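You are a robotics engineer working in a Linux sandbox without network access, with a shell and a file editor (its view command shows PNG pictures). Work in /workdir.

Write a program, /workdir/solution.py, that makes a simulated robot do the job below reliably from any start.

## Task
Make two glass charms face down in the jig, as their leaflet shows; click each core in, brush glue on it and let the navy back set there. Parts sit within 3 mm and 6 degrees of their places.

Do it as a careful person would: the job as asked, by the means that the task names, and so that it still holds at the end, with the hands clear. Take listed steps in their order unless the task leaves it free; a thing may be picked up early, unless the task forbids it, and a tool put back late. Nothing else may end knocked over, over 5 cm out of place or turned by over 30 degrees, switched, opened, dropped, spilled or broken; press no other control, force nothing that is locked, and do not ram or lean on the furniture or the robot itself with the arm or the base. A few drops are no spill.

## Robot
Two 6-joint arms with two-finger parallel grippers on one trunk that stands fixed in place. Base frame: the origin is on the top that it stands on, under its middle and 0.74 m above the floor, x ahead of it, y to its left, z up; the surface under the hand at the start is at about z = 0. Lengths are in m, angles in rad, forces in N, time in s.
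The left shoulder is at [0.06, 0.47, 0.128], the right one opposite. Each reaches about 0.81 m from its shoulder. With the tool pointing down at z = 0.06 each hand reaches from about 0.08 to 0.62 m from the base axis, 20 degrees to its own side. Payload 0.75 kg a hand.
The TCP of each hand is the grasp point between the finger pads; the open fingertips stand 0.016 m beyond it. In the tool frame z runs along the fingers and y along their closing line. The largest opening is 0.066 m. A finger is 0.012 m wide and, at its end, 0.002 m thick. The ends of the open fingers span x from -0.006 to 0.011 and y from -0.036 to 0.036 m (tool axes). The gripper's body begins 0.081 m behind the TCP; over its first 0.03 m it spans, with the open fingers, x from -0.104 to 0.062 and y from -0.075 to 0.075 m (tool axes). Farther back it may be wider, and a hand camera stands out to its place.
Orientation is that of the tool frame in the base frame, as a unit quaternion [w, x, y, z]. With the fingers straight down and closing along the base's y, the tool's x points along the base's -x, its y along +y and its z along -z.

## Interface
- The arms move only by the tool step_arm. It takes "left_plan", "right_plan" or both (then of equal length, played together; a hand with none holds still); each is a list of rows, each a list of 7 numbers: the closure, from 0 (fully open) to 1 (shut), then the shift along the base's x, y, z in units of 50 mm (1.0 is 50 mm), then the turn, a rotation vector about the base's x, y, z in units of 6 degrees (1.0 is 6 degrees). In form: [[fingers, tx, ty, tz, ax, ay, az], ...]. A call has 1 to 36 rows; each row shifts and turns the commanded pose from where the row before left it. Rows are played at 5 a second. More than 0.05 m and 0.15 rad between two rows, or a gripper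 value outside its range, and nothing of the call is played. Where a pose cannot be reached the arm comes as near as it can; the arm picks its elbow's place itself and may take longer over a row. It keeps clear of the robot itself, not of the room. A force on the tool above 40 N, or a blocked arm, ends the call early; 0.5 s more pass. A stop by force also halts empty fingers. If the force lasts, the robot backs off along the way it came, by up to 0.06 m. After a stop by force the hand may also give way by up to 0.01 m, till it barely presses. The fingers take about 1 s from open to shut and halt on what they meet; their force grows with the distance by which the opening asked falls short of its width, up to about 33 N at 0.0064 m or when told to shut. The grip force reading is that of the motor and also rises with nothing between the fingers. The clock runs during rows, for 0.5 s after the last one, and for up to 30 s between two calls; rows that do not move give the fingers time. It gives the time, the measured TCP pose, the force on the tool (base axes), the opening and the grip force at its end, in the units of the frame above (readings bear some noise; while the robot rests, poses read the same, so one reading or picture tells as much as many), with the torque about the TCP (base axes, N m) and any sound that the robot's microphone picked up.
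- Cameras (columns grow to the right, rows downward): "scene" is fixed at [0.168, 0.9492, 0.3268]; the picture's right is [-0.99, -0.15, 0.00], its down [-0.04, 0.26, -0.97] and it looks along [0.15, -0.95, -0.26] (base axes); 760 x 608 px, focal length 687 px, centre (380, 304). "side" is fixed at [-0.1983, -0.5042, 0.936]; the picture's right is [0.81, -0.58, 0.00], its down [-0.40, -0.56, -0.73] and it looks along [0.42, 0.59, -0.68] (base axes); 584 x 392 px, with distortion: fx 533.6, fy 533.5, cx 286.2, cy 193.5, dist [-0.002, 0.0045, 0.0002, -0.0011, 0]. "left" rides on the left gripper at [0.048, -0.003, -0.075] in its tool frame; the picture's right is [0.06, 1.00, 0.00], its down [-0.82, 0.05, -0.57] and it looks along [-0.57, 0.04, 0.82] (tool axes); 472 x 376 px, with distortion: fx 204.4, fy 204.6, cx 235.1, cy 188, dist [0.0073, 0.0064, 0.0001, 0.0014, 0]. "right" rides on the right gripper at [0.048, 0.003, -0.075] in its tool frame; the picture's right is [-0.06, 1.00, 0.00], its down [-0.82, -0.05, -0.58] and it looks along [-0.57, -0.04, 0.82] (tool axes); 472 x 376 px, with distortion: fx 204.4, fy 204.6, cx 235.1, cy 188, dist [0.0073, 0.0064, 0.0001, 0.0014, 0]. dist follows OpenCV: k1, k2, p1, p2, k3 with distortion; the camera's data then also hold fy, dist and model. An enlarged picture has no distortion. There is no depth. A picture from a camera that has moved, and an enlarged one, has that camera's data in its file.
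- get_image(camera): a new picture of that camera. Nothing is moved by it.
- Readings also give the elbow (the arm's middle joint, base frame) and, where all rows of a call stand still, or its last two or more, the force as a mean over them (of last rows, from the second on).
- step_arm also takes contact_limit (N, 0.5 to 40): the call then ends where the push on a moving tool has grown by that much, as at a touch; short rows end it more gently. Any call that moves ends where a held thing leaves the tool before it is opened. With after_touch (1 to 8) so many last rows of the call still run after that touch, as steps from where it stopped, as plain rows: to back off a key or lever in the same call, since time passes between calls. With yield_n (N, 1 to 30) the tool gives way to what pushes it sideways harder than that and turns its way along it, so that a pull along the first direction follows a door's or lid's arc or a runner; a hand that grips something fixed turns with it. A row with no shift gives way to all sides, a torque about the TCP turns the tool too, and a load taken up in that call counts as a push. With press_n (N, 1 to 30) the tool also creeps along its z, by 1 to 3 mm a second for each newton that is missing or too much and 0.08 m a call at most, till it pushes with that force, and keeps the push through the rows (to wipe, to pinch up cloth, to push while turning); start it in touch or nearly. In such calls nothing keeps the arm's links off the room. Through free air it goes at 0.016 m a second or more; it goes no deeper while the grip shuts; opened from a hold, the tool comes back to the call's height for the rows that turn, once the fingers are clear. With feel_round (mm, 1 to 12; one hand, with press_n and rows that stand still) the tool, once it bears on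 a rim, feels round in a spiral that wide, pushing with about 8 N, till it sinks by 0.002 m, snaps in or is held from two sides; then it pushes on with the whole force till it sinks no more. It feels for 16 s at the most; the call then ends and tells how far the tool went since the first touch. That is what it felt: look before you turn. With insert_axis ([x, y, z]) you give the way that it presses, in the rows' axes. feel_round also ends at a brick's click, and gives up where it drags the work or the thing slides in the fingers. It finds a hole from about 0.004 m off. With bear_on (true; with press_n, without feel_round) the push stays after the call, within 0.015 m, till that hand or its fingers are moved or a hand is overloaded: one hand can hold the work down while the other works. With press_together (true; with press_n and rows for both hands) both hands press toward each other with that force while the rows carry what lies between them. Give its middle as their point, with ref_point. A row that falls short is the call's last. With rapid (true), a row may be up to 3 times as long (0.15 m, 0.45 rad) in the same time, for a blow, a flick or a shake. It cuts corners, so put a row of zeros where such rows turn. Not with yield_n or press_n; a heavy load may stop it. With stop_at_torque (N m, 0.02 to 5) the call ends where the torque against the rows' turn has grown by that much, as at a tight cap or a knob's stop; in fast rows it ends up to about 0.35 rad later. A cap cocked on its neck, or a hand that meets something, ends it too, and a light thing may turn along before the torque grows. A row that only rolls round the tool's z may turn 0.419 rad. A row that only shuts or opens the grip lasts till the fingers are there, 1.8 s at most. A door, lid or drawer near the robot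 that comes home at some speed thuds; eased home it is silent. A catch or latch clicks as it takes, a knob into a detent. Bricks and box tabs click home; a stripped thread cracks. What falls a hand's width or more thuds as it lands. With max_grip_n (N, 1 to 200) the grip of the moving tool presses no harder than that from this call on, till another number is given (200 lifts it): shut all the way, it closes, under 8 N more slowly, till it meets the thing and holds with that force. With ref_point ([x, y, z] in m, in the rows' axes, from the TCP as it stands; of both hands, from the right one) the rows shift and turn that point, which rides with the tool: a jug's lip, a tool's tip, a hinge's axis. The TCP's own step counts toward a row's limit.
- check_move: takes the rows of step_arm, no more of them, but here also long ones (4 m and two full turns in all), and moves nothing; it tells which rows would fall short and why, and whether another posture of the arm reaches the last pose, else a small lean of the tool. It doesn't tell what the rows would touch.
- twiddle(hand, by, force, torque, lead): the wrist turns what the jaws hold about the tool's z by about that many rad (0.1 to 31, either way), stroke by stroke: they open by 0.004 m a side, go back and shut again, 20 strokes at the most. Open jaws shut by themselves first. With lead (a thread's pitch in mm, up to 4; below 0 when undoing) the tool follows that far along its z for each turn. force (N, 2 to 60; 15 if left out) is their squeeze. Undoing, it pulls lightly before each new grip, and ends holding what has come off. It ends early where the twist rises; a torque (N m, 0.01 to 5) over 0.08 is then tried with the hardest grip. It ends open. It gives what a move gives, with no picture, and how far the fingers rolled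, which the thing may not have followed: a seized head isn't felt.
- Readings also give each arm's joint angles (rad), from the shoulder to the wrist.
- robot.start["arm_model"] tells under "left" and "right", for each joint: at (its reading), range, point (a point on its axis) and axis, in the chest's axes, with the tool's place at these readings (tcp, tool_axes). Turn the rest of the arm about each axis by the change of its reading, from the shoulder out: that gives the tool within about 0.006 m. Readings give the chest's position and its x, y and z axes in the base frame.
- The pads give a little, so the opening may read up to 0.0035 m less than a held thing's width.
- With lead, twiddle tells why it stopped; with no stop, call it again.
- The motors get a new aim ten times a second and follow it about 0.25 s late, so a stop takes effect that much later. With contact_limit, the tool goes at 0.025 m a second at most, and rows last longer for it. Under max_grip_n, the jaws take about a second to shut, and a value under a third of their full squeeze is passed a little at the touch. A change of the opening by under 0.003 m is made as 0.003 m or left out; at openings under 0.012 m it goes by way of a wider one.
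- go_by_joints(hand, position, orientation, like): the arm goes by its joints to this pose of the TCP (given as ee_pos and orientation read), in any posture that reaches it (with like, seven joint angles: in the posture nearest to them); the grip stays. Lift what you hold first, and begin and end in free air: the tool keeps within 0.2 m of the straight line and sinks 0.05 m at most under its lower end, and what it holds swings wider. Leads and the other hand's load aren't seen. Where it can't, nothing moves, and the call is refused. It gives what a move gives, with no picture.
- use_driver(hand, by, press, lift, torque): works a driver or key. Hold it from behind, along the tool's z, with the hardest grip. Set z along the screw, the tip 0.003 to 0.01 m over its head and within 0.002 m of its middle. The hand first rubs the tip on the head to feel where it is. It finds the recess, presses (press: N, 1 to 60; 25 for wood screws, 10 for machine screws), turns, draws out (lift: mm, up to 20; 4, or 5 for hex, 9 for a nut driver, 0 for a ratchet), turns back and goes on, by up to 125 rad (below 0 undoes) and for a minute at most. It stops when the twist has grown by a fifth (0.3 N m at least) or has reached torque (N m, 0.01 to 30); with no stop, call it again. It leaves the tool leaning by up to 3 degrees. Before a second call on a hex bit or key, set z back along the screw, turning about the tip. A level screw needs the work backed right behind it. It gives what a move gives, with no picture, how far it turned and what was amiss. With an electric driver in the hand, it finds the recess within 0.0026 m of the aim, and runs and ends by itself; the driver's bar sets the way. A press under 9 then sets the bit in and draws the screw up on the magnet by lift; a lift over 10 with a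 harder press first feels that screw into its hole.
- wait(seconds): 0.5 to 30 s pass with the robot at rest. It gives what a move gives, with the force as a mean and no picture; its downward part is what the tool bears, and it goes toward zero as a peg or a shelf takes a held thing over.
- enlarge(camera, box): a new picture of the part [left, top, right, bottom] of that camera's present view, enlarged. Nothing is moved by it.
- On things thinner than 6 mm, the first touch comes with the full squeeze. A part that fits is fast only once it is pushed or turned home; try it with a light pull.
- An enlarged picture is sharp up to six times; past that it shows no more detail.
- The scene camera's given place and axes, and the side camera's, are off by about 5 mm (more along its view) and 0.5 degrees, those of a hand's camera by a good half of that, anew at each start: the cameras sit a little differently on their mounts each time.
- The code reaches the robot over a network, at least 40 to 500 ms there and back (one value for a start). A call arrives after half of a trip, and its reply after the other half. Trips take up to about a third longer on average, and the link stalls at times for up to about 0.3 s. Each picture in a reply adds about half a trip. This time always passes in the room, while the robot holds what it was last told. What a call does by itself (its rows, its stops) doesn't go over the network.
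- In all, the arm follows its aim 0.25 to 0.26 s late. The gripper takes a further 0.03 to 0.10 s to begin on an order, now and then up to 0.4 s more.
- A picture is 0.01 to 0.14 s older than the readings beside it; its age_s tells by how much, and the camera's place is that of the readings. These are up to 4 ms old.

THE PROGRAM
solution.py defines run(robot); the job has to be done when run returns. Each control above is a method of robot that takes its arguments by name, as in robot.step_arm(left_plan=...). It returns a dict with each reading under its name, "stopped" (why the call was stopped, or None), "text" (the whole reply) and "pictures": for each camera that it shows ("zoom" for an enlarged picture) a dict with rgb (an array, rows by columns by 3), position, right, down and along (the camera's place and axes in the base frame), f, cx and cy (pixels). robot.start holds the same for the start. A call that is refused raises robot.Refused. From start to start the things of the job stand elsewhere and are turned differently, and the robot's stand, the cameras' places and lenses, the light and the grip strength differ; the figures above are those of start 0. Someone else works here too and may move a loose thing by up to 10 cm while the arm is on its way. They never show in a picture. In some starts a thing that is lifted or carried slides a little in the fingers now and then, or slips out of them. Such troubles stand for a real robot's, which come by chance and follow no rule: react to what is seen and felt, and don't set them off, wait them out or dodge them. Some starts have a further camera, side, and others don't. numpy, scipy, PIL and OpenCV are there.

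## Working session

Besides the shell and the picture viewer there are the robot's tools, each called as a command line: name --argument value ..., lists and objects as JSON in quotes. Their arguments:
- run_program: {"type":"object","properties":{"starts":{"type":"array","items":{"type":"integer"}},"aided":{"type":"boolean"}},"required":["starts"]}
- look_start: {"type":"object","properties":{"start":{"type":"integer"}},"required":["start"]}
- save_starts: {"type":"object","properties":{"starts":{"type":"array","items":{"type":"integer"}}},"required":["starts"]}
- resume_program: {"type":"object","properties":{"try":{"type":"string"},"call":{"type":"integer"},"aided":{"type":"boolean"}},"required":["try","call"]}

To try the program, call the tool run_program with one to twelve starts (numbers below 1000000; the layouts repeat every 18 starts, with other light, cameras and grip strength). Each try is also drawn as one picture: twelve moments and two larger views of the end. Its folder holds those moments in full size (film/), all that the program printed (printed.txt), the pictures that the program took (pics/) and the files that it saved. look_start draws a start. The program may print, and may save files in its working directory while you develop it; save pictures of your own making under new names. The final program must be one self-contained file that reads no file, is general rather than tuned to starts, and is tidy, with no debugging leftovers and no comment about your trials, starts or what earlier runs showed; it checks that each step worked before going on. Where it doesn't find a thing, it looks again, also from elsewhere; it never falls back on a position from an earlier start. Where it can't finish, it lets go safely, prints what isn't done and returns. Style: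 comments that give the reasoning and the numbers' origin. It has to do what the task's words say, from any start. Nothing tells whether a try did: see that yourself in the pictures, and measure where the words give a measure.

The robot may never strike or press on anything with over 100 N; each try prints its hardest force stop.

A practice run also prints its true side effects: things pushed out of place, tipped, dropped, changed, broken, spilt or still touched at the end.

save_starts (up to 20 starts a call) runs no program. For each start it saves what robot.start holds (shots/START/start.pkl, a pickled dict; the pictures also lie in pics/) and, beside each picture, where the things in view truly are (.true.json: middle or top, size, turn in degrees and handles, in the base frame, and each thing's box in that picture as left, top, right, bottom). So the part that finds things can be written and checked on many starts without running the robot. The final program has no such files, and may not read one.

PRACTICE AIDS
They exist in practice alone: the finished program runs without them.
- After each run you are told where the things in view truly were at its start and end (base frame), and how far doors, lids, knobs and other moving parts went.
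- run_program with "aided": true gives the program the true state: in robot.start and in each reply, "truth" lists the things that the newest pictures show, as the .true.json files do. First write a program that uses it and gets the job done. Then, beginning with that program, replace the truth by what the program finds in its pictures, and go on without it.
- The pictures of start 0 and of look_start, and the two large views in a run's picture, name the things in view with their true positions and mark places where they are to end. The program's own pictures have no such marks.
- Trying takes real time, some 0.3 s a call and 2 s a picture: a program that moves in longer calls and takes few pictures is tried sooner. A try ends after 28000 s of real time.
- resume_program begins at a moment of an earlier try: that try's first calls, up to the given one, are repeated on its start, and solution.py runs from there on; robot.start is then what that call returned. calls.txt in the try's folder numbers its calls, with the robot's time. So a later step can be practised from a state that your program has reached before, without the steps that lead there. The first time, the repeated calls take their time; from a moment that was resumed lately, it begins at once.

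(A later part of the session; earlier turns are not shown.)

```bash
cd /workdir && cat src/70_job.py
```

```text
# ---------------------------------------------------------------- the job

class Grasp:
    """How a part is taken: the tool's pose in the part's frame, and the opening to come with.

    The pads' lowest corner reaches `depth` below the part's top.
    """

    def __init__(self, part, yaw, lean, depth, gap):
        R, over = pointing(yaw, lean), max(depth - part.height / 2, min(depth, 2 * MM) / 2)
        self.point, self.gap = grip_point(lean, over), gap
        self.tool = Pose(R, (part.height - depth + over) * Z - R @ self.point)


class Job(Bench):
    """The leaflet's steps."""

    def __init__(self, robot):
        super().__init__(robot)
        self.taken_at = None      # the hand's pose when it took what it holds
        self.let_go_at = None     # where the last part left the fingers
        self.swing = 0            # how far the preferred heading of the hand is turned (degrees)

    def steps(self):
        """Each step is done for both charms before the next, as on the leaflet."""
        steps = [("finding the things", self.prepare)]
        for part in (BEZEL, GLASS, PICTURE, CORE, BACK):
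            if part is BACK:
                steps += [(f"gluing the {SIDE_NAMES[side]} core", self.glue, side) for side in SIDES]
                steps.append(("putting the brush back", self.return_brush))
            for side in SIDES:
                steps.append((f"laying the {SIDE_NAMES[side]} {part.name}", self.add, part, side))
                if part is CORE:
                    steps.append((f"clicking the {SIDE_NAMES[side]} core in", self.click, side))
        return steps + [("letting the glue set", self.let_set)]

    def carry_out(self):
        steps = self.steps()
        try:
            while steps:
                self.persist(*steps[0][1:])
                steps.pop(0)
                note("state", self)  # dev
            print("Done: both charms are made.")
        except Trouble as trouble:
            print(f"Not done, because {trouble}: {', '.join(step[0] for step in steps)}.")
            self.give_up()

    def give_up(self):
        """Puts what is held back where it came from, and gets the hand out of the way."""
        arm = self.arm
        try:
            if self.brush:
                self.persist(self.return_brush)
            elif self.held:
                self.hover(self.taken_at.shifted(HOVER * Z))
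                arm.come_down(self.taken_at.p + 1 * MM * Z - arm.hand.p)
        except Trouble as trouble:
            print(f"What is held can't be put back: {trouble}.")
        for move in (lambda: arm.open(min(arm.gap + 8 * MM, arm.OPEN), 1), lambda: arm.rise(0.1)):
            try:
                move()
            except Trouble as trouble:
                print(f"On leaving, {trouble}.")

    def persist(self, step, *arguments):
        """Does a step; after a trouble it finds its bearings again and starts the step anew."""
        trouble = None
        # Each further attempt prefers another heading, so that it doesn't fail in the same way.
        for self.swing in (0, 0, 35, -35, 0, 60):
            try:
                if trouble:
                    self.recover(trouble)
                return step(*arguments)
            except Lost:
                raise
            except Trouble as error:
                trouble = error
                print(f"Trouble: {trouble}.")
                note("trouble", self)  # dev
                if isinstance(trouble, Dropped):
                    self.brush = None
                    if self.held:
                        self.note_release()
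        raise trouble

    def note_release(self):
        """What has left the fingers near its nest counts as laid till a look shows otherwise."""
        (part, side), held = self.held
        pose, self.held = self.arm.hand @ held, None
        self.let_go_at = flat(*pose.p[:2], 0, pose.yaw)
        if np.linalg.norm((pose.p - self.nest(side).p)[:2]) < 0.07:
            self.stacks[side].append(part)
            self.unsure.discard((part, side))
        else:
            self.lying[part, side] = self.let_go_at

    def recover(self, trouble):
        if not (self.held or self.brush) and self.arm.closure == 1:
            self.arm.open(min(self.arm.gap + 8 * MM, self.arm.OPEN), 1)
        if self.arm.hand.p[2] < 0.07:
            self.arm.rise(HOVER)
        if isinstance(trouble, Missing):
            self.find_boards_again()

    # -------- taking a part

    def choose(self, part, side, pose):
        """The easiest grasp that works both where the part lies and over its nest, or None."""
        there = self.obstacles(but=(part, side))
        if clearance(there, (pose @ part.points) + 2 * MM * Z) < 0.5 * MM:
            return None     # it lies under something
        # The fingers come down aslant, and a touch is enough to tip a disc off its stand.
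        here = self.obstacles(but=(part, side), spare=6)
        depths, spare_height = [part.height / 2 + 2 * MM], 0
        if part is BEZEL:
            here.append(Block(pose @ flat(31 * MM, 0, 0), (5, 0), 7, 8))    # its tab
            depths = [5 * MM, 3.5 * MM]
        elif part not in CARDS:
            # It is thick enough to be pinched off a bare top, with the fingertips nearly touching that.
            depths, spare_height = depths + [0.75 * part.height], 1.5 * MM
        width, nest = 2 * part.radius, self.nest(side)
        for elbow in (0.9, 0.7):
            for level_depth in depths:
                for yaw, lean in self.orientations(nest.p, self.swing):
                    # Leaning pads end in a corner, off which a thin disc would roll.
                    depth = level_depth + 4 * MM * abs(np.sin(lean)) * (part is not BEZEL)
                    place = nest.shifted((2 * MM if part is BEZEL else BEZEL_HEIGHT + 1 * MM + depth - part.height) * Z)
                    grasp = Grasp(part, yaw - nest.yaw, lean, depth, width + 7 * MM)
                    pick = pose.shifted(spare_height * Z) @ grasp.tool
                    if (self.possible(pick, grasp.gap, here, 1.5 * MM, elbow)
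                            and self.possible(place @ grasp.tool, width + 6 * MM, there, 0.7 * MM, elbow)):
                        # Where there is room, the fingers come with a wider opening.
                        grasp.gap += 6 * MM * self.possible(pick, grasp.gap + 6 * MM, here, 1.5 * MM, elbow)
                        return grasp
        return None

    def fingertip_pose(self, places, obstacles, margin):
        """An orientation in which the shut fingers can get to all these places, or None."""
        for yaw, lean in self.orientations(places[0]):
            R = pointing(yaw, lean)
            tip = grip_point(lean, 0) if lean else FINGERTIPS
            if all(self.possible(Pose(R, place - R @ tip), 0, obstacles, margin) for place in places):
                return R, tip
        return None

    def pulls(self, side):
        """Ways to draw a bezel to a free place, the roomiest and shortest first: the fingertips' places and its end."""
        pose, fixtures, obstacles = self.lying[BEZEL, side], self.fixtures(), self.obstacles(but=(BEZEL, side))
        start, ring, found = self.ground(pose.p), BEZEL_RADIUS * spokes(24), []
        for distance, direction, beside in product(np.arange(25, 101, 15) * MM, spokes(32), (0, -5 * MM, 5 * MM)):
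            line = start + beside * np.cross(Z, direction)
            end = flat(*(line + distance * direction), pose.yaw)
            # The round bezel slides off what it only grazes. It has to end on the same level.
            swept = np.linspace(start + 5 * MM * direction, end.p, 8)[:, None] + ring + 10 * MM * Z
            graze = max(1 * MM - clearance(fixtures, swept), 0)
            if graze > 4 * MM or max(clearance(fixtures, point) for point in end @ (0.6 * ring[::3])) > 1 * MM:
                continue
            # The fingers cross the bezel's hole before they meet its wall, at half its height.
            way = np.linspace(line, end.p + 14 * MM * direction, int(distance / (7 * MM)) + 3) + 4 * MM * Z
            # Its tab swings on the way, and nothing may be lifted along with it afterwards.
            room = clearance(obstacles, end @ (BEZEL.points * [1, 1, 0] + 12 * MM * Z))
            tight = max(12 * MM - room, 0) + max(15 * MM - clearance(obstacles, way + 11 * MM * Z), 0)
            if clearance(obstacles, end @ (BEZEL.points * [1.1, 1.1, 0.5] + 4 * MM * Z)) > 2 * MM:
                found.append((distance + 2 * abs(beside) + 10 * graze + 10 * tight, way, end))
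        return [pull[1:] for pull in sorted(found, key=lambda pull: pull[0])]

    def pull_clear(self, side):
        """Draws a bezel that can't be taken where it lies to a free place, with the shut fingertips inside it."""
        arm, obstacles = self.arm, self.obstacles(but=(BEZEL, side))
        for way, end in self.pulls(side):
            tool = self.fingertip_pose(way, obstacles, 3.5 * MM) or self.fingertip_pose(way, obstacles, 1.5 * MM)
            if tool and self.choose(BEZEL, side, end):
                break
        else:
            raise Lost(f"the {SIDE_NAMES[side]} bezel can't be reached")
        (R, tip), direction = tool, unit(way[-1] - way[0])
        print("  pull", way[0] * 1e3, way[-1] * 1e3, "lean", round(180 - Pose(R).slant / DEG), "yaw", round(np.arctan2(-R[0, 1], R[1, 1]) / DEG))  # dev
        arm.shut(10)
        self.hover(Pose(R, way[0] + HOVER * Z - R @ tip))
        arm.settle(tip, way[0], np.array([1.5, 1.5, 1]) * MM)
        self.unsure.add((BEZEL, side))
        arm.depart(way[1] - arm.hand @ tip)
        print("   at", (arm.hand @ tip - way[1]) * 1e3)  # dev
        # Short legs, each from where the last one truly ended, keep the fingertips off the ground.
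        for place in way[2:]:
            arm.shift((place - arm.hand @ tip, 3))
            print("   at", (arm.hand @ tip - place) * 1e3)  # dev
        self.lying[BEZEL, side] = end.shifted((arm.hand @ tip - way[-1]) * [1, 1, 0])
        arm.shift((-8 * MM * direction, 2))
        arm.rise(HOVER)
        self.find_boards_again()     # a board is easily drawn along

    def slide(self, start, way, twist=0, obstacles=None, gap=18 * MM):
        """Sets both fingertips lightly on a disc's top, leads it through these shifts and turns it.

        Returns the shift that was made.
        """
        arm, start = self.arm, start + 3 * MM * Z
        tool = self.fingertip_pose([start, *(start + way)], obstacles or self.obstacles(), 1 * MM)
        if tool is None:
            raise Lost("there is no room to slide a disc")
        R, tip = tool
        arm.open(gap, 5)
        self.hover(Pose(R, start + 20 * MM * Z - R @ tip))
        arm.settle(tip, start, np.ones(3) * 1.2 * MM)
        arm.shift((np.zeros(3), 14), press_n=3)
        first = arm.hand
        print("  slide from", (arm.hand @ tip - start) * 1e3, "by", way[-1] * 1e3, round(twist / DEG))  # dev
        # The joints first give by some millimetres, so it goes on till the readings show the move.
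        for by, share in [(by, 1) for by in way[:-1]] + [(way[-1], 0.8)] * 8:
            left = (by - (arm.hand @ tip - first @ tip)) * [1, 1, 0]
            angle = twist - turn_between(first.R, arm.hand.R)[2]
            if left @ unit(by) > 0.7 * MM or np.linalg.norm(left) > 2 * MM or (twist and abs(angle) > 1 * DEG):
                shares = np.linspace(0, share, 5 + int(np.linalg.norm(left) / 0.01 + abs(angle) / 0.1))
                arm.play([flat(*(s * left), s * angle) for s in shares], press_n=3)
                print("   slid", (arm.hand @ tip - first @ tip - by) * 1e3, round(turn_between(first.R, arm.hand.R)[2] / DEG, 1))  # dev
        moved = (arm.hand @ tip - first @ tip) * [1, 1, 0]
        arm.rise(HOVER)
        return moved

    def sight(self, part, side, tool, width=0.08, doubt=spread(2.5, 0.7, 0.7)):
        """Hovers over the tool's pose for a part and looks where the part lies exactly."""
        guess = self.lying[part, side]
        if self.arm.closure:
            self.arm.open(rows=2)
        self.hover(tool.shifted(HOVER * Z))
        view = self.arm.look(guess.p, width)
        fit = Fit([view], self.looks(part, side).outline, guess, doubt)
        note("fits", fit)  # dev
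        print(part.name, side, (fit.pose.p - guess.p) * 1e3, round(fit.support, 2), "yaw", round(np.arctan2(-tool.R[0, 1], tool.R[1, 1]) / DEG), "lean", round(-np.arcsin(tool.R[2, 0]) / DEG))  # dev
        self.unsure.add((part, side))
        if fit.support < 0.68:
            raise Trouble(f"the {SIDE_NAMES[side]} {part.name} isn't where it was")
        self.lying[part, side] = self.rested(part, fit.pose, view)
        return view, self.lying[part, side]

    def grip(self, part, side, narrower=0):
        """Shuts the fingers on a part and lifts it. The pads give by about 1 mm."""
        arm = self.arm
        arm.shut(part.force)
        if not -3 * MM - narrower < arm.gap - 2 * part.radius < 1 * MM:
            raise Trouble(f"the fingers didn't close on the {part.name}")
        held = arm.hand.inverse() @ self.lying.pop((part, side))
        held.p[1] = 0       # the fingers centre it
        self.held, self.taken_at = ((part, side), held), arm.hand
        arm.rise(HOVER)

    def fetch(self, part, side):
        for _ in range(3):
            if (part, side) in self.unsure:
                self.search(part, side)
            pose = self.lying[part, side]
            grasp = self.choose(part, side, pose)
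            # Only what lies on a board or on the table can be drawn elsewhere.
            if grasp or clearance(self.fixed()[1:], pose.p * [1, 1, 0] + 5 * MM * Z) < 0:
                break
            if part is BEZEL:
                self.pull_clear(side)
            elif pose.slant > 8 * DEG:
                # It is drawn off what it leans on.
                downhill = unit(pose.R[:, 2] * [1, 1, 0])
                self.unsure.add((part, side))
                moved = self.slide(pose.p + 5 * MM * downhill + (part.height + 2 * MM) * Z, np.array([18 * MM * downhill]),
                                   0, self.obstacles(but=(part, side)))
                self.lying[part, side] = pose.shifted(moved)
            elif part in CARDS:
                return self.fetch_over_edge(part, side)
        if not grasp:
            raise Lost(f"the {SIDE_NAMES[side]} {part.name} can't be taken where it lies")
        view, pose = self.sight(part, side, self.lying[part, side] @ grasp.tool)
        if part is BACK and self.flowers is None and (part, side) not in self.flipped:
            self.flowers = read_print(view, pose)
        self.arm.open(grasp.gap, 1)
        self.arm.settle(grasp.point, pose @ grasp.tool @ grasp.point, np.array([1, 1, 0.6]) * MM)
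        note("pick", pose @ grasp.tool @ grasp.point - self.arm.hand @ grasp.point)  # dev
        self.grip(part, side)

    def fetch_over_edge(self, part, side):
        """A card can't be pinched off a bare top, so it is slid part way over the top's edge.
< truncated lines 283-395 >
...ture. It can slide and rock between the pads, but not across them."""
        (part, _), held = self.held
        hand = self.arm.hand
        fit, wide = (Fit([view], part.outline, hand @ held, np.array(
            [slide * MM, 0.15 * MM, 0.7 * slide * MM, 0.3 * DEG, rock * DEG, 1e-6]), hand.R, part.contrast)
            for slide, rock in ((1.2, 2), (4, 10)))
        if wide.support > fit.support + 0.1:
            fit = wide
        note("held", ((hand.inverse() @ fit.pose).p - held.p), turn_between(held.R, hand.R.T @ fit.pose.R), fit.support)  # dev
        note("fits", fit)  # dev
        if fit.support < 0.4:
            raise Trouble(f"the {part.name} isn't seen between the fingers")
        return fit

    def sight_nest(self, view, side):
        """Where a picture shows a nest, or the bezel on it. This takes out the arm's last errors."""
        jig = Fit([view], lambda eye: jig_outline(eye, not self.stacks[side]), self.jig, spread(0.8, 0.6, 0))
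        if jig.support < 0.4:
            note("fits", jig)  # dev
            raise Trouble("the jig isn't seen clearly")
        nest = self.nest(side, jig.pose)
        if not self.stacks[side]:
            return nest
        bezel = Fit([view], rim_outline, nest, spread(0.6, 0, 0))
        note("nest", jig.pose.p - self.jig.p, jig.support, nest.inverse() @ bezel.pose.p, bezel.support)  # dev
        return bezel.pose

    def aim(self, part, side):
        """Hovers beside the nest, where one picture shows both it and the held part."""
        arm, nest, doubtful = self.arm, self.nest(side), []
        # Each further look has something else behind the part.
        for beside in np.array([0, 15, -15]) * MM:
            tool = nest @ self.held[1].inverse()
            ahead = unit(tool.R[:, 0] * [-1, -1, 0])
            self.hover(tool.shifted(40 * MM * Z + 30 * MM * ahead + beside * np.cross(Z, ahead)))
            view = arm.look(nest @ (20 * MM * Z) + 12 * MM * ahead, 0.1)
            fit, place = self.fit_held(view), self.sight_nest(view, side)
            # What is seen through the glass can pass for its edge, so one poor fit isn't believed.
            if fit.support < (0.77 if part is GLASS else 0.65):
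                doubtful.append(arm.hand.inverse() @ fit.pose)
                continue
            # A round thing can roll a little as the fingers close. A bezel's tab needs a wider picture.
            pose = self.find_turn(part, [arm.look(fit.pose.p, 0.1) if part is BEZEL else view], fit.pose, 20)
            if pose is None or arm.angles(nest @ pose.inverse() @ arm.hand) is None:
                pose = fit.pose
            if part is BEZEL: note("pic")  # dev
            if part in (BEZEL, BACK): print("  tab", round(wrap(pose.yaw - fit.pose.yaw) / DEG))  # dev
            self.held = ((part, side), arm.hand.inverse() @ pose)
            if np.linalg.norm(turn_between(pose.R, place.R)) < 3 * DEG:
                break
        if len(doubtful) == 3:
            self.held = ((part, side), Pose(self.held[1].R, np.median([pose.p for pose in doubtful], 0)))
        return place

    def lay(self, part, side):
        arm, place = self.arm, self.aim(part, side)
        middle = self.held[1].p
        if part is BEZEL:
            # It is centred just over the pins and then lowered between them.
            arm.settle(middle, place.p + 6.5 * MM * Z, np.array([0.55, 0.55, 1]) * MM)
            arm.shift((-4 * MM * Z, 8))
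        else:
            # The fingertips stay just over the bezel, whose mouth catches a disc within 1.1 mm.
            under = -((finger_points(arm.gap) - middle) @ arm.hand.R[2]).min()
            arm.settle(middle, place.p + (BEZEL_HEIGHT + 1.8 * MM + max(under, 0)) * Z,
                       np.array([0.35, 0.35, 1] if part is GLASS else [0.45, 0.45, 1]) * MM)
        note("lay", place.p - arm.hand @ middle)  # dev
        arm.open(2 * part.radius + 7 * MM, 1)
        self.note_release()
        arm.rise(HOVER)

    def take_back(self, part, side, why):
        """Counts a part that was taken to be in place as a loose one again."""
        self.stacks[side].pop()
        self.lying[part, side] = self.let_go_at
        self.unsure.add((part, side))
        raise Trouble(f"the {SIDE_NAMES[side]} {part.name} {why}")

    def inspect_bezel(self, side):
        nest = self.nest(side)
        view = self.look_at(nest.p + 5 * MM * Z, 0.09)
        fit = Fit([view], BEZEL.outline, nest, spread(1.5, 1, 3))
        note("fits", fit)  # dev
        pose = self.find_turn(BEZEL, [view], fit.pose)
        note("inspect", "bezel", side, fit.pose.R, fit.pose.p, wrap((pose or nest).yaw - nest.yaw), fit.support)  # dev
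        print("   bezel at", (nest.inverse() @ fit.pose.p) * 1e3, round(fit.pose.slant / DEG))  # dev
        # Resting on a pin it would slant by 8 degrees.
        if fit.support < 0.65 or pose is None or pose.slant > 4.5 * DEG or np.linalg.norm(pose.p - nest.p) > 3 * MM:
            self.take_back(BEZEL, side, "isn't down between the pins")
        if abs(wrap(pose.yaw - nest.yaw)) > 3.5 * DEG:
            self.take_back(BEZEL, side, "lies askew")

    def straighten(self, side, pose):
        """Turns a bezel between its pins, with all that lies in it."""
        arm, grasp = self.arm, self.choose(BEZEL, side, pose)
        if grasp is None:
            raise Lost(f"the {SIDE_NAMES[side]} bezel can't be turned")
        self.hover((pose @ grasp.tool).shifted(HOVER * Z))
        arm.open(grasp.gap, 1)
        arm.settle(grasp.point, pose @ grasp.tool @ grasp.point, np.array([1, 1, 0.6]) * MM)
        arm.shut(BEZEL.force)
        twist = wrap(self.jig.yaw - pose.yaw)
        arm.play([pose @ flat(0, 0, 0, angle) @ pose.inverse() @ arm.hand for angle in np.linspace(0, twist, 6)])
        arm.open(grasp.gap, 1)
        arm.rise(HOVER)

    def inspect_disc(self, disc, side):
        """Looks whether a disc lies level in the bezel's middle; if not, draws it there."""
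        view = self.look_at(self.nest(side).p + 5 * MM * Z, 0.09)
        bezel = self.sight_nest(view, side)
        pose = fit_in_bezel(view, disc, bezel)
        pose = pose and self.find_turn(disc, [view], pose)
        if pose is None:
            self.take_back(disc, side, "isn't in the bezel")
        off, twist = (pose.p - bezel.p) * [1, 1, 0], wrap(bezel.yaw - pose.yaw) * (disc is BACK)
        note("inspect", disc.name, side, bezel.R, bezel.p, twist, 0)  # dev
        print("   disc at", off * 1e3, round(pose.slant / DEG))  # dev
        # The bezel leaves the others 1.1 mm of play; the back lies on top and may be 3 mm off.
        if pose.slant < 2 * DEG and np.linalg.norm(off) < (2.5 if disc is BACK else 1.5) * MM and abs(twist) < 4.5 * DEG:
            # What falls on a bezel or is slid over it can turn it.
            tab = self.find_turn(BEZEL, [view], bezel, 25)
            print("   tab", tab and round(wrap(tab.yaw - bezel.yaw) / DEG))  # dev
            if tab is None or abs(wrap(tab.yaw - bezel.yaw)) < 4.5 * DEG:
                return
            self.straighten(side, tab)
            raise Trouble(f"the {SIDE_NAMES[side]} bezel lay askew")
        # One that hangs is drawn on against the far wall, so that it drops in.
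        by = -off - 3.2 * MM * unit(off) * (disc is not BACK)
        if disc is GLASS:
            # Its low edge is caught in the bezel's hole; pressing on the raised edge levers that out.
            self.slide(bezel.p + off + (disc.radius - 1 * MM) * unit(off) + 17 * MM * Z, np.array([by]), gap=0)
        else:
            touch = pose @ (disc.height * Z) + min(np.linalg.norm(by), 5 * MM) * unit(off) / 2 * (pose.slant > 2 * DEG)
            self.slide(touch, np.array([by]), twist)
        raise Trouble(f"the {SIDE_NAMES[side]} {disc.name} didn't lie right")

    def add(self, part, side):
        if part not in self.stacks[side]:
            if self.held and (part, side) in self.flipped:
                self.put_on_stand(part, side)
            if not self.held:
                self.fetch_right_side_up(part, side)
            self.lay(part, side)
        if part is BEZEL:
            self.inspect_bezel(side)
        else:
            self.inspect_disc(part, side)

    def click(self, side):
        """Presses the core's middle with the shut fingers, harder and harder, till it snaps in."""
        arm, top = self.arm, self.nest(side) @ ((CORE.seat + CORE.height) * Z)
        R, tip = self.fingertip_pose([top + 2 * MM * Z], self.obstacles(), 1 * MM)
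        arm.shut(30)
        self.hover(Pose(R, top + 20 * MM * Z - R @ tip))
        arm.settle(tip, top + 2 * MM * Z, np.ones(3) * 1.5 * MM)
        snaps = arm.snaps
        for force in (5, 10, 18, 24, 30):
            arm.shift((np.zeros(3), 5), press_n=force)
            if arm.snaps > snaps:
                break
        print("  click", force, (arm.hand @ tip - top) * 1e3)  # dev
        arm.shift((50 * MM * Z, 4))
        if arm.snaps == snaps:
            raise Trouble(f"the {SIDE_NAMES[side]} core didn't click")

    # -------- the glue

    def sight_holder(self, width):
        guess = self.boards[-1] @ BRUSH_ON_BOARD
        view = self.arm.look(guess @ (55 * MM * Z), width)
        holder = Fit([view], holder_outline, guess, spread(2.5, 0.5, 0.2))
        print("  holder", (holder.pose.p - guess.p) * 1e3, round(holder.support, 2))  # dev
        if holder.support < 0.55:
            note("fits", holder)  # dev
            raise Missing("the brush's holder isn't where it was")
        return view, holder.pose

    def sight_standing_brush(self):
        view, holder = self.sight_holder(0.135)
        brush = Fit([view], standing_brush_outline, holder, spread(0.7, 0.3, 2))
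        note("fits", brush)  # dev
        print("  standing", round(brush.support, 2), round(brush.pose.slant / DEG))  # dev
        if brush.support < 0.55:
            raise Trouble("the brush isn't in its holder")
        return brush.pose

    def take_brush(self):
        """The brush is held like a pen, at 30 degrees to the fingers, so that the camera sees its tip."""
        arm, holder = self.arm, self.boards[-1] @ BRUSH_ON_BOARD
        R = pointing(arm.outward(holder.p), 30 * DEG)
        point, ahead = np.array([3, 0, 4]) * MM, unit(R[:, 2] * [1, 1, 0])
        arm.open(50 * MM, 2)
        self.hover(Pose(R, holder @ (95 * MM * Z) - R @ point - 40 * MM * ahead))
        brush = self.sight_standing_brush()
        arm.shift((40 * MM * ahead, 4))
        arm.settle(point, brush @ (BRUSH_GRIP * Z), np.ones(3) * 1.5 * MM)
        arm.shut(20)
        if not -3 * MM < arm.gap - 2 * BRUSH_RADIUS < 1 * MM:
            raise Trouble("the fingers didn't close on the brush")
        self.brush, self.taken_at = arm.hand.inverse() @ brush, arm.hand
        self.brush.p[1] = 0
        arm.rise(50 * MM)

    def fit_brush(self, view):
        """Finds the held brush in a picture: it can slide along itself and rock between the pads."""
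        hand, grip = self.arm.hand, Pose(p=BRUSH_GRIP * Z)
        guess = hand @ self.brush @ grip
        along = guess.R[:, 2]
        across = unit(np.cross(hand.R[:, 1], along))
        axes = np.stack([across, np.cross(along, across), along], 1)
        for slide, rock in ((1.5, 2), (5, 8)):
            fit = Fit([view], lambda eye: held_brush_outline(grip @ eye).placed(grip.inverse()), guess,
                      np.array([0.3 * slide * MM, 0.15 * MM, slide * MM, 0.3 * DEG, rock * DEG, 1e-6]), axes)
            if fit.support > 0.7:
                break
        new = hand.inverse() @ fit.pose @ grip.inverse()
        print("  brush tip moved", (new @ (BRUSH_TIP * Z) - self.brush @ (BRUSH_TIP * Z)) * 1e3, round(fit.support, 2))  # dev
        note("fits", fit)  # dev
        if fit.support < 0.5:
            raise Trouble("the brush isn't seen between the fingers")
        self.brush = new

    def glue(self, side):
        """Three strokes across the core, well inside its edge; the glue shows as white on gold."""
        if self.brush is None:
            self.take_brush()
        arm, core = self.arm, self.nest(side) @ (BACK.seat * Z)
        heading = arm.outward(core)
        away, sideways, _ = turn(Z * heading).T
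        R = pointing(heading, 27 * DEG)
        above = Pose(R, core + 22 * MM * Z - R @ (self.brush @ (BRUSH_TIP * Z)))
        self.hover(above)
        before = arm.look(core + 18 * MM * Z, 0.11)
        self.fit_brush(before)
        tip, core = self.brush @ (BRUSH_TIP * Z), self.sight_nest(before, side) @ (BACK.seat * Z)
        # Sideways strokes take the first joint only, so the tip keeps its height.
        for offset, length in ((7.5, 13), (0, 19), (-7.5, 13)):
            # The glue takes from 3 mm away, so it begins before the stroke does, and the tip is
            # brought into line well above.
            start = core + (offset * away + (length / 2 - 2) * sideways) * MM
            arm.settle(tip, start + 13 * MM * Z, np.array([2.5, 2.5, 3]) * MM)
            arm.settle(tip, start + 1 * MM * Z, np.array([2, 2, 1]) * MM)
            arm.shift((-length * MM * sideways, 10))
            note("stroke", arm.hand @ tip - core)  # dev
            arm.rise(15 * MM)
        self.hover(above)
        after = arm.look(core + 18 * MM * Z, 0.11)
        note("pic")  # dev
        face = core + np.sqrt(np.linspace(0.02, 1, 30))[:, None, None] * 15 * MM * spokes(60)
        paler = tones_at(before, face)[0][..., 2] - tones_at(after, face)[0][..., 2] > 0.15
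        print("  glued", round(paler.mean(), 2))  # dev
        if paler.mean() < 0.05:
            raise Trouble(f"no glue is seen on the {SIDE_NAMES[side]} core")

    def return_brush(self):
        arm, holder = self.arm, self.boards[-1] @ BRUSH_ON_BOARD
        if self.brush:
            R = pointing(arm.outward(holder.p), 30 * DEG)
            for _ in range(3):
                upright = np.cross(R @ self.brush.R[:, 2], Z)
                R = turn(upright) @ R
                self.hover(Pose(R, holder @ ((HOLDER_TOP + 12 * MM) * Z) - R @ (self.brush @ (BRUSH_TIP * Z))))
                view, holder = self.sight_holder(0.14)
                self.fit_brush(view)
                if (arm.hand @ self.brush).slant < 4 * DEG:
                    break
            # The thin end goes in freely; the handle's shoulder has 1.4 mm of play in the hole.
            shoulder = self.brush @ (40 * MM * Z)
            miss = arm.settle(shoulder, holder @ ((HOLDER_TOP + 4 * MM) * Z), np.array([0.8, 0.8, 2]) * MM)
            arm.shift(((miss[2] - 7 * MM) * Z, 10))
            arm.open(50 * MM, 1)
            self.brush = None
            arm.shift((20 * MM * Z - 45 * MM * unit(arm.hand.R[:, 2] * [1, 1, 0]), 5))
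        self.sight_standing_brush()

    def let_set(self):
        """The hand goes well clear and the glue gets 90 s, twice what it needs."""
        self.go(Pose(pointing(0, 0), self.jig.p + [-0.05, 0.05, 0.2]))
        for _ in range(3):
            self.robot.wait(seconds=30)
```

```bash
cd /workdir && sed -n 280,398p src/70_job.py
```

```text
    def fetch_over_edge(self, part, side):
        """A card can't be pinched off a bare top, so it is slid part way over the top's edge.

        With its middle 2.8 mm inside, the fingers pass just outside the edge and hold it some
        4 mm beside its widest place. From 7 mm on they would squeeze it out.
        """
        arm, key = self.arm, (part, side)
        pose, gap, inside = self.lying[key], 2 * part.radius + 9 * MM, 2.8 * MM
        start, pinch = self.ground(pose.p), Pose(pointing(np.pi, 0), np.array([-6.8, 0, -3]) * MM) @ Pose(p=-FINGERTIPS)
        ledges, obstacles = self.find_ledges(start), self.obstacles(but=key)
        # On a board it passes under the other discs; on the table it may have to shove a board aside.
        firm, beside_fingers = (self.fixtures(), obstacles) if start[2] else (self.fixed(), self.fixed())
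        routes = Routes(start, part.radius, firm, obstacles)
        for ledge in sorted(ledges, key=lambda ledge: routes.effort(ledge @ (15 * MM * X))):
            over_nest = self.nest(side) @ flat(*ledge @ (inside * X), pose.yaw).inverse() @ ledge @ pinch
            if self.possible(ledge @ pinch, gap, obstacles, 0.3 * MM, 0.6) and arm.angles(over_nest) is not None:
                break
        else:
            raise Lost(f"the {SIDE_NAMES[side]} {part.name} can't be taken where it lies")
        way = routes.way(ledge @ (15 * MM * X)) - start
        self.unsure.add(key)
        for attempt in range(5):
            # The fingertips press on the half that stays on the top.
            moved = self.slide(pose @ (part.height * Z) + 7 * MM * ledge.R[:, 0], way, 0, beside_fingers)
            self.lying[key] = flat(*(pose.p + moved)[:2], start[2], pose.yaw)
            if attempt == 0 and not start[2]:
                self.find_boards_again()
            view, pose = self.sight(part, side, (ledge @ pinch).shifted(10 * MM * ledge.R[:, 0]), 0.11, spread(5, 0.7, 0.3))
            edge = Fit([view], ledge_outline(BOARD_BORDER if start[2] else TABLE_BORDER), ledge @ Pose(p=(ledge.inverse() @ pose.p) * Y),
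                       np.array([2 * MM, 1e-6, 1e-6, 1e-6, 1e-6, 1 * DEG]), ledge.R)
            note("fits", edge)  # dev
            if edge.support < 0.6:
                raise Trouble("the edge isn't seen clearly")
            ledge = edge.pose
            way = np.array([ledge @ (inside * X) - pose.p]) * [1, 1, 0]
            print("  edge", (ledge.inverse() @ pose.p) * 1e3, round(edge.support, 2))  # dev
            if 0 < (ledge.inverse() @ pose.p)[0] < inside + 1 * MM:
                break
        else:
            raise Trouble(f"the {part.name} doesn't come to lie over the edge")
        self.lying[key] = flat(*pose.p[:2], start[2], pose.yaw)
        arm.open(gap, 1)
        miss = arm.settle(FINGERTIPS, ledge @ pinch @ FINGERTIPS + 5 * MM * Z, np.array([0.55, 0.55, 1]) * MM)
        arm.shift(((miss[2] - 4.5 * MM) * Z, 8))
        note("pick", miss)  # dev
        self.grip(part, side, 3 * MM)

    # -------- turning it over, after a fall

    def bring(self, R, place):
        """Brings the held disc's middle down to a place; returns that middle in the tool frame."""
        (disc, _), held = self.held
        middle = held @ (disc.height / 2 * Z)
        self.hover(Pose(R, place + HOVER * Z - R @ middle))
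        self.arm.settle(middle, place, np.ones(3) * 1.5 * MM)
        return middle

    def let_go(self):
        """Leaves the held disc where it is, to be looked at afresh."""
        key, held = self.held
        pose = self.arm.hand @ held
        self.arm.open(2 * key[0].radius + 7 * MM, 1)
        self.held, self.lying[key] = None, flat(*pose.p, pose.yaw)
        self.unsure.add(key)
        self.arm.rise(HOVER)

    def put_on_stand(self, disc, side):
        """The stand presses the disc level between the pads."""
        stand, obstacles, grip = self.stand(disc, side), self.obstacles(), self.held[1].inverse()
        for yaw, _ in self.orientations(stand.p):
            tool = flat(*stand.p, yaw + np.pi - grip.yaw) @ grip
            if self.possible(tool, 2 * disc.radius + 7 * MM, obstacles, 1 * MM):
                break
        else:
            raise Lost(f"the {disc.name} can't be put on its stand")
        self.bring(tool.R, stand.p + 14 * MM * Z)
        self.arm.shift((-12 * MM * Z, 10))
        self.let_go()

    def turn_over(self, disc, side):
        """The table's edge swings the disc round between the pads: by 50 degrees from below, then from the side."""
        arm, (edge,) = self.arm, self.find_ledges(np.zeros(3))
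        # It only swings when it is held by the middle of the pads, and for that it has to lie on its stand.
        if not self.on_stand(disc, side):
            self.fetch(disc, side)
            self.put_on_stand(disc, side)
        self.fetch(disc, side)
        inward = edge.R[:, 0]
        self.bring(pointing(edge.yaw + np.pi, 0), edge @ (np.array([-12, 0, 10]) * MM))
        arm.shift((-15 * MM * Z, 10), (2 * MM * inward - 12 * MM * Z, 10))
        arm.shift((-15 * MM * inward, 3), (60 * MM * Z, 3))
        middle = self.bring(pointing(edge.yaw, 0), edge @ (np.array([-24, 0, 9]) * MM))
        arm.depart(6 * MM * inward)
        for ahead in range(-12, 43, 6):
            arm.shift((edge @ (np.array([ahead, 0, 9]) * MM) - arm.hand @ middle, 3))
        self.held = ((disc, side), arm.hand.inverse() @ flat(*arm.hand @ middle, 0))
        # Only on a flat top does a glass show which side is up.
        if disc is GLASS:
            return self.let_go()
        arm.rise(HOVER)
        self.put_on_stand(disc, side)

    def fetch_right_side_up(self, part, side):
        for _ in range(3):
            if (part, side) in self.unsure:
                self.search(part, side)
            if (part, side) not in self.flipped:
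                return self.fetch(part, side)
            self.turn_over(part, side)
        raise Lost(f"the {SIDE_NAMES[side]} {part.name} stays upside down")

    # -------- laying it

    def fit_held(self, view):
        """Finds the held part in a picture. It can slide and rock between the pads, but not across them."""
        (part, _), held = self.held
        hand = self.arm.hand
        fit, wide = (Fit([view], part.outline, hand @ held, np.array(
```

```bash
cd /workdir && cat src/60_bench.py
```

```text
# ---------------------------------------------------------------- the bench

SIDES = (1, -1)     # the left and the right nest, each with its board
SIDE_NAMES = {1: "left", -1: "right"}
HOVER = 35 * MM


def note(*_): pass  # dev
class Bench:
    """The left arm, what it knows of the things on the table, and its ways between them."""

    def __init__(self, robot):
        self.robot, self.arm = robot, Arm(robot)
        self.jig, self.leaflet, self.boards = None, None, {}
        self.table_edge = flat(-1, 0, 0)                # it is looked for only if it is needed
        self.stacks = {side: [] for side in SIDES}      # what lies on each nest
        self.lying = {}                                 # (part, side): where it was last seen
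        self.unsure = set()                             # those of them that need a close look
        self.flipped = set()                            # those that lie upside down
        self.held = None                                # the held part with its side, and its pose in the tool frame
        self.brush = None                               # its pose in the tool frame while it is held
        self.flowers = None                             # the print of a back that lay on its stand

    def nest(self, side, jig=None):
        return (jig or self.jig) @ flat(0, side * NEST_Y, NEST_TOP)

    def stand(self, disc, side):
        return self.boards[side] @ Pose(p=disc.place(side))

    def on_stand(self, disc, side):
        pose = self.lying.get((disc, side))
        return pose is not None and np.linalg.norm(pose.p - self.stand(disc, side).p) < 8 * MM

    def ground(self, point):
        """The place under a point, on a board or else on the table."""
        on_board = any((np.abs(board.inverse() @ point)[:2] < [0.1075, 0.07]).all() for board in self.boards.values())
        return np.r_[point[:2], BOARD_TOP * on_board]

    def looks(self, part, side):
        """The kind of part whose outline this one shows: upside down, each card looks like the other."""
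        return CARDS[part is PICTURE] if part in CARDS and (part, side) in self.flipped else part

    def fixed(self):
        """What can't be moved, beginning with the table, the trunk with its foot, and the arm's own foot."""
        found = [Block(self.table_edge @ flat(1, 0, 0), (1000, 1000), 0, 0), Block(Pose(), (0, 0), 32, 1000),
                 Block(Pose(), (0, 0), 59, 85), Block(flat(*self.arm.chain.points[0][:2], 0), (0, 0), 84, 170)]
        if self.leaflet:
            found.append(Slope(self.leaflet))
        if self.jig:
            found += [Block(self.jig, (40, 80), 0, 12), Block(self.jig, (12, 104), 0, 7)]
            for side in SIDES:
                found.append(Block(self.nest(side), (0, 0), 30, 0))
                found += [Block(self.nest(side).shifted(self.jig.R @ pin), (0, 0), 2, 6) for pin in PINS]
                if self.stacks[side]:
                    found.append(Block(self.nest(side), (0, 0), 21.5, 7.8))
        return found

    def fixtures(self):
        """All that stands on the table, but for the loose parts."""
        found = self.fixed()
        for side, board in self.boards.items():
            found.append(Block(board, (107.5, 70), 0, 8))
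            found += [Block(self.stand(disc, side), (0, 0), 16.3 if disc is GLASS else 12, 0) for disc in DISCS]
            if side > 0:
                found.append(Block(board @ SAMPLE_ON_BOARD, (0, 0), 25, 25))
            else:
                found.append(Block(board @ BRUSH_ON_BOARD, (0, 0), 19, 46))
                if self.brush is None:
                    found.append(Block(board @ BRUSH_ON_BOARD, (0, 0), 12, 124))
        return found

    def obstacles(self, but=None, spare=0):
        return self.fixtures() + [Block(pose, (0, 0), part.radius / MM + spare, part.height / MM)
                                  for (part, side), pose in self.lying.items() if (part, side) != but]

    # -------- moving about

    def raised(self, pose, height):
        """The angles for a pose lifted to a height, leaning outward as far as the reach needs, or None."""
        axis = unit(np.cross(pose.p - self.arm.chain.points[0], Z))
        for lean in np.arange(0, 41, 4) * DEG:
            q = self.arm.angles(Pose(turn(axis * lean) @ pose.R, (*pose.p[:2], max(height, pose.p[2]))))
            if q is not None:
                return q
        return None

    def go(self, goal):
        """Up, across and down to a pose in free air, over the lowest way that is clear."""
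        arm, obstacles = self.arm, self.obstacles()
        points = np.vstack([finger_points(arm.gap), BODY_POINTS])
        if self.brush:
            points = np.vstack([points, self.brush @ (np.linspace(BRUSH_TIP, BRUSH_TOP, 12)[:, None] * Z)])
        start = arm.hand
        # Near the trunk or the leaflet the hand has no room to turn; then it does so closer to its shoulder.
        roomy = arm.chain.points[0] * [1, 1, 0] + [0.11, -0.22, 0]
        for detour in ([], [Pose(start.R, roomy), Pose(goal.R, roomy)]):
            for height in (0.06, 0.09, 0.13, 0.17, 0.21, 0.26):
                up = [arm.q] + [self.raised(start, z) for z in np.arange(height, start.p[2], -0.04)[::-1]]
                down = [self.raised(goal, z) for z in [*np.arange(height, goal.p[2], -0.04), 0]]
                across = [up[-1]] + [self.raised(pose, height) for pose in detour] + [down[0]]
                if any(q is None for q in up + across + down):
                    continue
                room = [clearance(obstacles, arm.model.hand(q) @ points)
                        for a, b in zip(across, across[1:]) for q in np.linspace(a, b, 25)]
                # The arm trails and sags by up to 15 mm on its way.
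                if min(room) > max(min(25 * MM, room[0] - 3 * MM, room[-1] - 3 * MM), 15 * MM):
                    return arm.follow(up + across[1:-1] + down)
        raise Trouble("there is no clear way")

    def hover(self, goal):
        """Comes to rest at a pose; a second short move takes out the first one's 2 degrees of lag."""
        arm, above = self.arm, goal.shifted(10 * MM * Z)
        if arm.angles(above) is None:
            raise Trouble("a place is out of reach")
        if np.linalg.norm(arm.hand.p - goal.p) > 0.04 or np.linalg.norm(turn_between(arm.hand.R, goal.R)) > 0.3:
            self.go(above)
        arm.follow([arm.q, arm.angles(above)])
        arm.come_down(goal.p - arm.hand.p)

    def possible(self, goal, gap, obstacles, margin, elbow=0.7):
        """Whether the hand can come down to this pose, with the fingers clear by a margin."""
        if clearance(obstacles, goal @ finger_points(gap)) < margin or clearance(obstacles, goal @ BODY_POINTS) < 12 * MM:
            return False
        return (self.arm.angles(goal, elbow) is not None
                and self.arm.angles(goal.shifted((HOVER + 15 * MM) * Z)) is not None)

    def orientations(self, place, swing=0):
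        """Headings and leans for the tool at a place, the easiest first."""
        heading = self.arm.outward(place) + swing * DEG
        options = sorted(((yaw, lean) for yaw in range(-180, 180, 15) for lean in range(-35, 46, 5)),
                         key=lambda o: abs(o[0]) / 40 + abs(o[1]) / 5)
        return [(heading + yaw * DEG, lean * DEG) for yaw, lean in options]

    def look_at(self, place, width, swing=0):
        """A picture of so wide a stretch, from as near and as straight above as there is room for."""
        arm, obstacles = self.arm, self.obstacles()
        if arm.closure:
            arm.open(rows=2)
        for distance in width / 2 + np.array([0, 0.04, 0.09]):
            for yaw, lean in self.orientations(place, swing):
                R = pointing(yaw, lean)
                goal = Pose(R, place - R @ (FINGERTIPS + distance * Z))
                if (clearance(obstacles, goal @ np.vstack([finger_points(arm.OPEN), BODY_POINTS])) > 20 * MM
                        and arm.angles(goal, 0.75) is not None):
                    self.go(goal)
                    return arm.look(place, width)
        raise Trouble("there is no room to look at a place")

    # -------- getting to know the table

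    def prepare(self):
        """Parks the right arm, learns the left arm's errors and finds the things."""
        right = read_pose(self.robot.start, "right").p
        if right[1] > -0.3:
            way = np.array([0.33, -0.40, 0.26]) - right
            rows = int(np.linalg.norm(way) / 0.03) + 1
            self.robot.step_arm(right_plan=[[0, *(way / rows / (50 * MM)).tolist(), 0, 0, 0]] * rows)
        self.arm.open(rows=1)
        views = self.survey()
        calibration = Calibration(self.arm.model)
        self.learn_at_jig(calibration, views)
        # The boards lie far apart, so they show how the arm's foot is tilted.
        things = {side: calibration.add_thing(self.find_board(views, side, DISCS)) for side in SIDES}
        for view in views:
            for thing, outline in [(0, jig_outline)] + [(thing, board_outline) for thing in things.values()]:
                if np.linalg.norm(view.camera.p - calibration.pose(thing).p) < 0.45:
                    calibration.add_view(thing, view, outline, calibration.pose(thing), spread(2, 2, 0.7, 1))
        calibration.adjust(2, 2)
        # Edges are found to a few tenths of a pixel; a larger misfit means a wrong model.
        if calibration.adjust(0.3) > 0.3:
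            raise Trouble("the pictures of the jig and the boards don't agree")
        self.jig = calibration.pose(0)
        self.boards = {side: calibration.pose(thing) for side, thing in things.items()}
        self.lying = {(disc, side): self.stand(disc, side) for disc in DISCS for side in SIDES}
        note("cal", calibration.x, self.jig.R, self.jig.p)  # dev
        self.find_leaflet(views)
        self.find_bezels(views)
        note("state", self)  # dev

    def survey(self):
        views = []
        for x, y, z, lean in SURVEY:
            self.go(Pose(pointing(0, lean * DEG), (x, y, z)))
            views.append(self.arm.look())
        return views

    def learn_at_jig(self, calibration, views):
        arm = self.arm
        found = [Map([view], NEST_TOP, TOP_LOW, TOP_HIGH, 4 * MM).match(
            jig_drawing, 0.1, np.arange(-90, 90, 6) * DEG) for view in views]
        self.jig, score = max(found, key=lambda f: f[1])
        if score < 0.55:
            raise Trouble("the jig isn't in sight")
        calibration.add_thing(self.jig)
        for yaw, lean, distance in JIG_LOOKS:
            middle = self.jig @ (NEST_TOP * Z)
            camera = pointing(self.jig.yaw + yaw * DEG, lean * DEG) @ arm.model.mount.R
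            goal = Pose(camera, middle - distance * camera[:, 2]) @ arm.model.mount.inverse()
            if arm.angles(goal) is None:
                continue
            self.go(goal)
            view = arm.look(middle, 0.2)
            guess, _ = Map([view], NEST_TOP, middle - 0.13, middle + 0.13, 1.5 * MM).match(
                jig_drawing, 0.1, self.jig.yaw + np.arange(-12, 13, 3) * DEG)
            if calibration.add_view(0, view, jig_outline, guess, spread(5, 5, 2, 2)):
                calibration.adjust(3, 2)
                self.jig = calibration.pose(0)
        if len(calibration.edges) < len(JIG_LOOKS) / 2:
            raise Trouble("the jig isn't seen well enough")
        calibration.add_fingers(arm.look(arm.hand @ (5 * MM * Z), 0.075))

    def find_board(self, views, side, discs, where=lambda points: True):
        plan = Map(views, 8 * MM, TOP_LOW, TOP_HIGH, 3 * MM)
        board, score = plan.match(board_drawing(side, discs), 0.136, np.arange(-180, 180, 6) * DEG, where(plan.points))
        if score < 0.45:
            raise Trouble("a board isn't in sight")
        nearest = sorted(views, key=lambda view: np.linalg.norm(view.camera.p - board.p))[:3]
        return Fit(nearest, board_outline, board, spread(3, 0, 0, 2.5)).pose

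    def find_boards_again(self):
        """Someone may have moved a board, with what lies on it."""
        views = self.survey()
        for side, old in self.boards.items():
            discs = [disc for disc in DISCS if self.on_stand(disc, side)]
            new = self.find_board(views, side, discs, lambda points: np.linalg.norm(points - old.p, axis=-1) < 0.15)
            # An emptied board looks the same when turned round.
            if abs(wrap(new.yaw - old.yaw)) > np.pi / 2:
                new = new @ flat(0, 0, 0, np.pi)
            print("board", side, (new.p - old.p) * 1e3, round(wrap(new.yaw - old.yaw) / DEG))  # dev
            self.boards[side] = new
            for disc in discs:
                self.lying[disc, side] = self.stand(disc, side)

    def find_leaflet(self, views):
        """It stands behind the jig."""
        plan = Map(views, 0, TOP_LOW, TOP_HIGH, 3 * MM)
        self.leaflet, score = plan.match(leaflet_drawing, 0.201, np.arange(-30, 31, 2) * DEG,
                                         plan.points[..., 0] > self.jig.p[0] + 0.05)
        if score < 0.5:
            raise Trouble("the leaflet isn't in sight")

    def find_ledges(self, place):
        """Poses on the edge of the top at a place, with their x axes pointing inward."""
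        if place[2] > 0:
            board = min(self.boards.values(), key=lambda board: np.linalg.norm(board.p - place))
            return [board @ flat(0, 0, BOARD_TOP, quarter * np.pi / 2) @ flat(-out * MM, along * MM, 0)
                    for quarter, (out, half) in enumerate([(107.5, 70), (70, 107.5)] * 2)
                    for along in np.arange(35 - half, half - 34, 10)]
        # The table's near edge is free midway between the trunk and the arm's foot.
        middle = np.array([-0.06, self.arm.chain.points[0][1] / 2, 0])
        plan = Map([self.look_at(middle, 0.22)], 0, middle - [0.12, 0.09, 0], middle + [0.1, 0.09, 0], 1 * MM)
        note("pic")  # dev
        edge, score = plan.match(table_edge_drawing, 0.06, np.arange(-8, 9) * DEG,
                                 np.abs(plan.points[..., 1] - middle[1]) < 2 * MM)
        print("  table edge", edge.p * 1e3, round(edge.yaw / DEG), round(score, 2))  # dev
        if score < 0.6:
            raise Trouble("the table's edge isn't in sight")
        self.table_edge = edge
        return [edge]

    def unclaimed(self, points, but, apart):
        """Which of these places lie before the leaflet and apart from the round things that are known."""
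        known = [pose.p for key, pose in self.lying.items() if key != but]
        known += [self.nest(side).p for side in SIDES if self.stacks[side] or but is None]
        known += [self.boards[1] @ SAMPLE_ON_BOARD.p, self.boards[-1] @ BRUSH_ON_BOARD.p]
        free = (self.leaflet.inverse() @ points)[..., 0] < -15 * MM
        for place in known:
            free &= np.linalg.norm((points - place)[..., :2], axis=-1) > apart
        return free

    def find_bezels(self, views):
        """The two likeliest places; a close look will tell whether bezels lie there."""
        plan = Map(views, 5 * MM, TOP_LOW, TOP_HIGH, 1.5 * MM)
        where, found = self.unclaimed(plan.points, None, 22 * MM), []
        for _ in SIDES:
            found.append(plan.match(bezel_drawing, 0.029, [0], where)[0])
            where &= np.linalg.norm(plan.points - found[-1].p, axis=-1) > 30 * MM
        for side, bezel in zip(SIDES, sorted(found, key=lambda bezel: -bezel.p[1])):
            self.lying[BEZEL, side] = bezel
            self.unsure.add((BEZEL, side))

    def find_turn(self, part, views, pose, within=180):
        """The pose turned as a bezel's tab or a back's print shows it, or None if they aren't seen.

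        The other discs look the same however they are turned.
        """
        if part is BEZEL:
            pose, contrast = find_tab(views, pose, within)
            # Half hidden by a finger it scores about 0.35, and seems turned by some degrees.
            return pose if contrast > (0.45 if self.held else 0.2) else None
        if part is BACK and self.flowers is not None:
            pose, correlation = max((find_print(view, pose, self.flowers, within) for view in views), key=lambda f: f[1])
            print("  print", round(correlation, 2))  # dev
            return pose if correlation > 0.4 else None
        return pose

    def rested(self, part, pose, view):
        """A picture tells the distance least well, so a rim that seems just over or in its top is put on that."""
        gap, ray = pose.p[2] - part.radius * np.sin(pose.slant) - self.ground(pose.p)[2], view.camera.p - pose.p
        return pose.shifted(-gap * ray / ray[2]) if -4.5 * MM < gap < 2.5 * MM else pose

    def examine(self, part, side, place):
        """Looks at a place from two sides; if the part lies there, notes its pose and which side is up."""
        key, flipped = (part, side), False
        views = [self.look_at(place * [1, 1, 0] + 10 * MM * Z, 0.11, swing) for swing in (30, -30)]
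        fits = {kind: max((fit_resting([view], kind, place) for view in views), key=lambda fit: fit.support)
                for kind in (CARDS if part in CARDS else [part])}
        fit = max(fits.values(), key=lambda fit: fit.support)
        height = fit.pose.p[2] - self.ground(fit.pose.p)[2]
        if part in CARDS:
            kind = BACK if is_printed(fit) else PICTURE
            fit, flipped = fits[kind], kind is not part
        elif part is CORE:
            flipped = not has_hub(fit)
        elif part is GLASS:
            # It looks the same either way, but on a flat top its dome holds the rim 5 mm up.
            flipped = height < 3.3 * MM or (height > 8 * MM and key in self.flipped)
        note("fits", fit)  # dev
        print("  examine", part.name, fit.pose.p * 1e3, round(fit.pose.slant / DEG), round(fit.support, 2), "flipped" * bool(flipped))  # dev
        # Where the turn can't be seen, it most likely is what it was.
        pose = fit.pose @ flat(0, 0, 0, self.lying[key].yaw - fit.pose.yaw)
        if not flipped:
            pose = self.find_turn(part, views, pose)
        # A smaller ring, such as an empty stand, passes for a disc that lies under the table's top.
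        if fit.support < 0.72 or pose is None or pose.p[2] < -4 * MM or not self.unclaimed(pose.p, key, 8 * MM):
            return False
        self.lying[key] = self.rested(part, pose, fit.views[0])
        self.unsure.discard(key)
        self.flipped = self.flipped - {key} | ({key} if flipped else set())
        return True

    def search(self, part, side):
        """Looks for a part where it was, then around there, then over the whole work top."""
        last = self.lying[part, side].p * [1, 1, 0]
        if self.examine(part, side, last):
            return
        self.find_boards_again()
        grid = [np.array([x, y, 0]) for x in (0.14, 0.27, 0.40) for y in np.arange(-0.12, 0.53, 0.128)]
        grid.sort(key=lambda middle: np.linalg.norm(middle - last))
        # A plain disc scores over 0.8 and a printed one about 0.5; faint rings come last but for those nearby.
        looks = [(self.lying[part, side].p * [1, 1, 0], 0.35), *((m, 0.5) for m in grid), *((m, 0.35) for m in grid)]
        tried = []
        for middle, faintest in looks:
            view = self.look_at(middle, 0.22)
            note("pic")  # dev
            plans = [Map([view], z, middle - 0.12, middle + 0.12, 0.7 * MM) for z in (3 * MM, 11 * MM, 20 * MM)]
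            scores = np.stack([plan.rings(part.radius) for plan in plans])
            points = np.stack([plan.points for plan in plans])
            scores *= self.unclaimed(points, (part, side), 10 * MM)
            for _ in range(4):
                for place in tried:
                    scores *= np.linalg.norm((points - place)[..., :2], axis=-1) > 12 * MM
                print("  ring", points.reshape(-1, 3)[scores.argmax()] * 1e3, scores.max().round(2))  # dev
                if scores.max() < faintest:
                    break
                tried.append(points.reshape(-1, 3)[scores.argmax()])
                if self.examine(part, side, tried[-1]):
                    return
        raise Lost(f"the {SIDE_NAMES[side]} {part.name} is nowhere to be seen")
```

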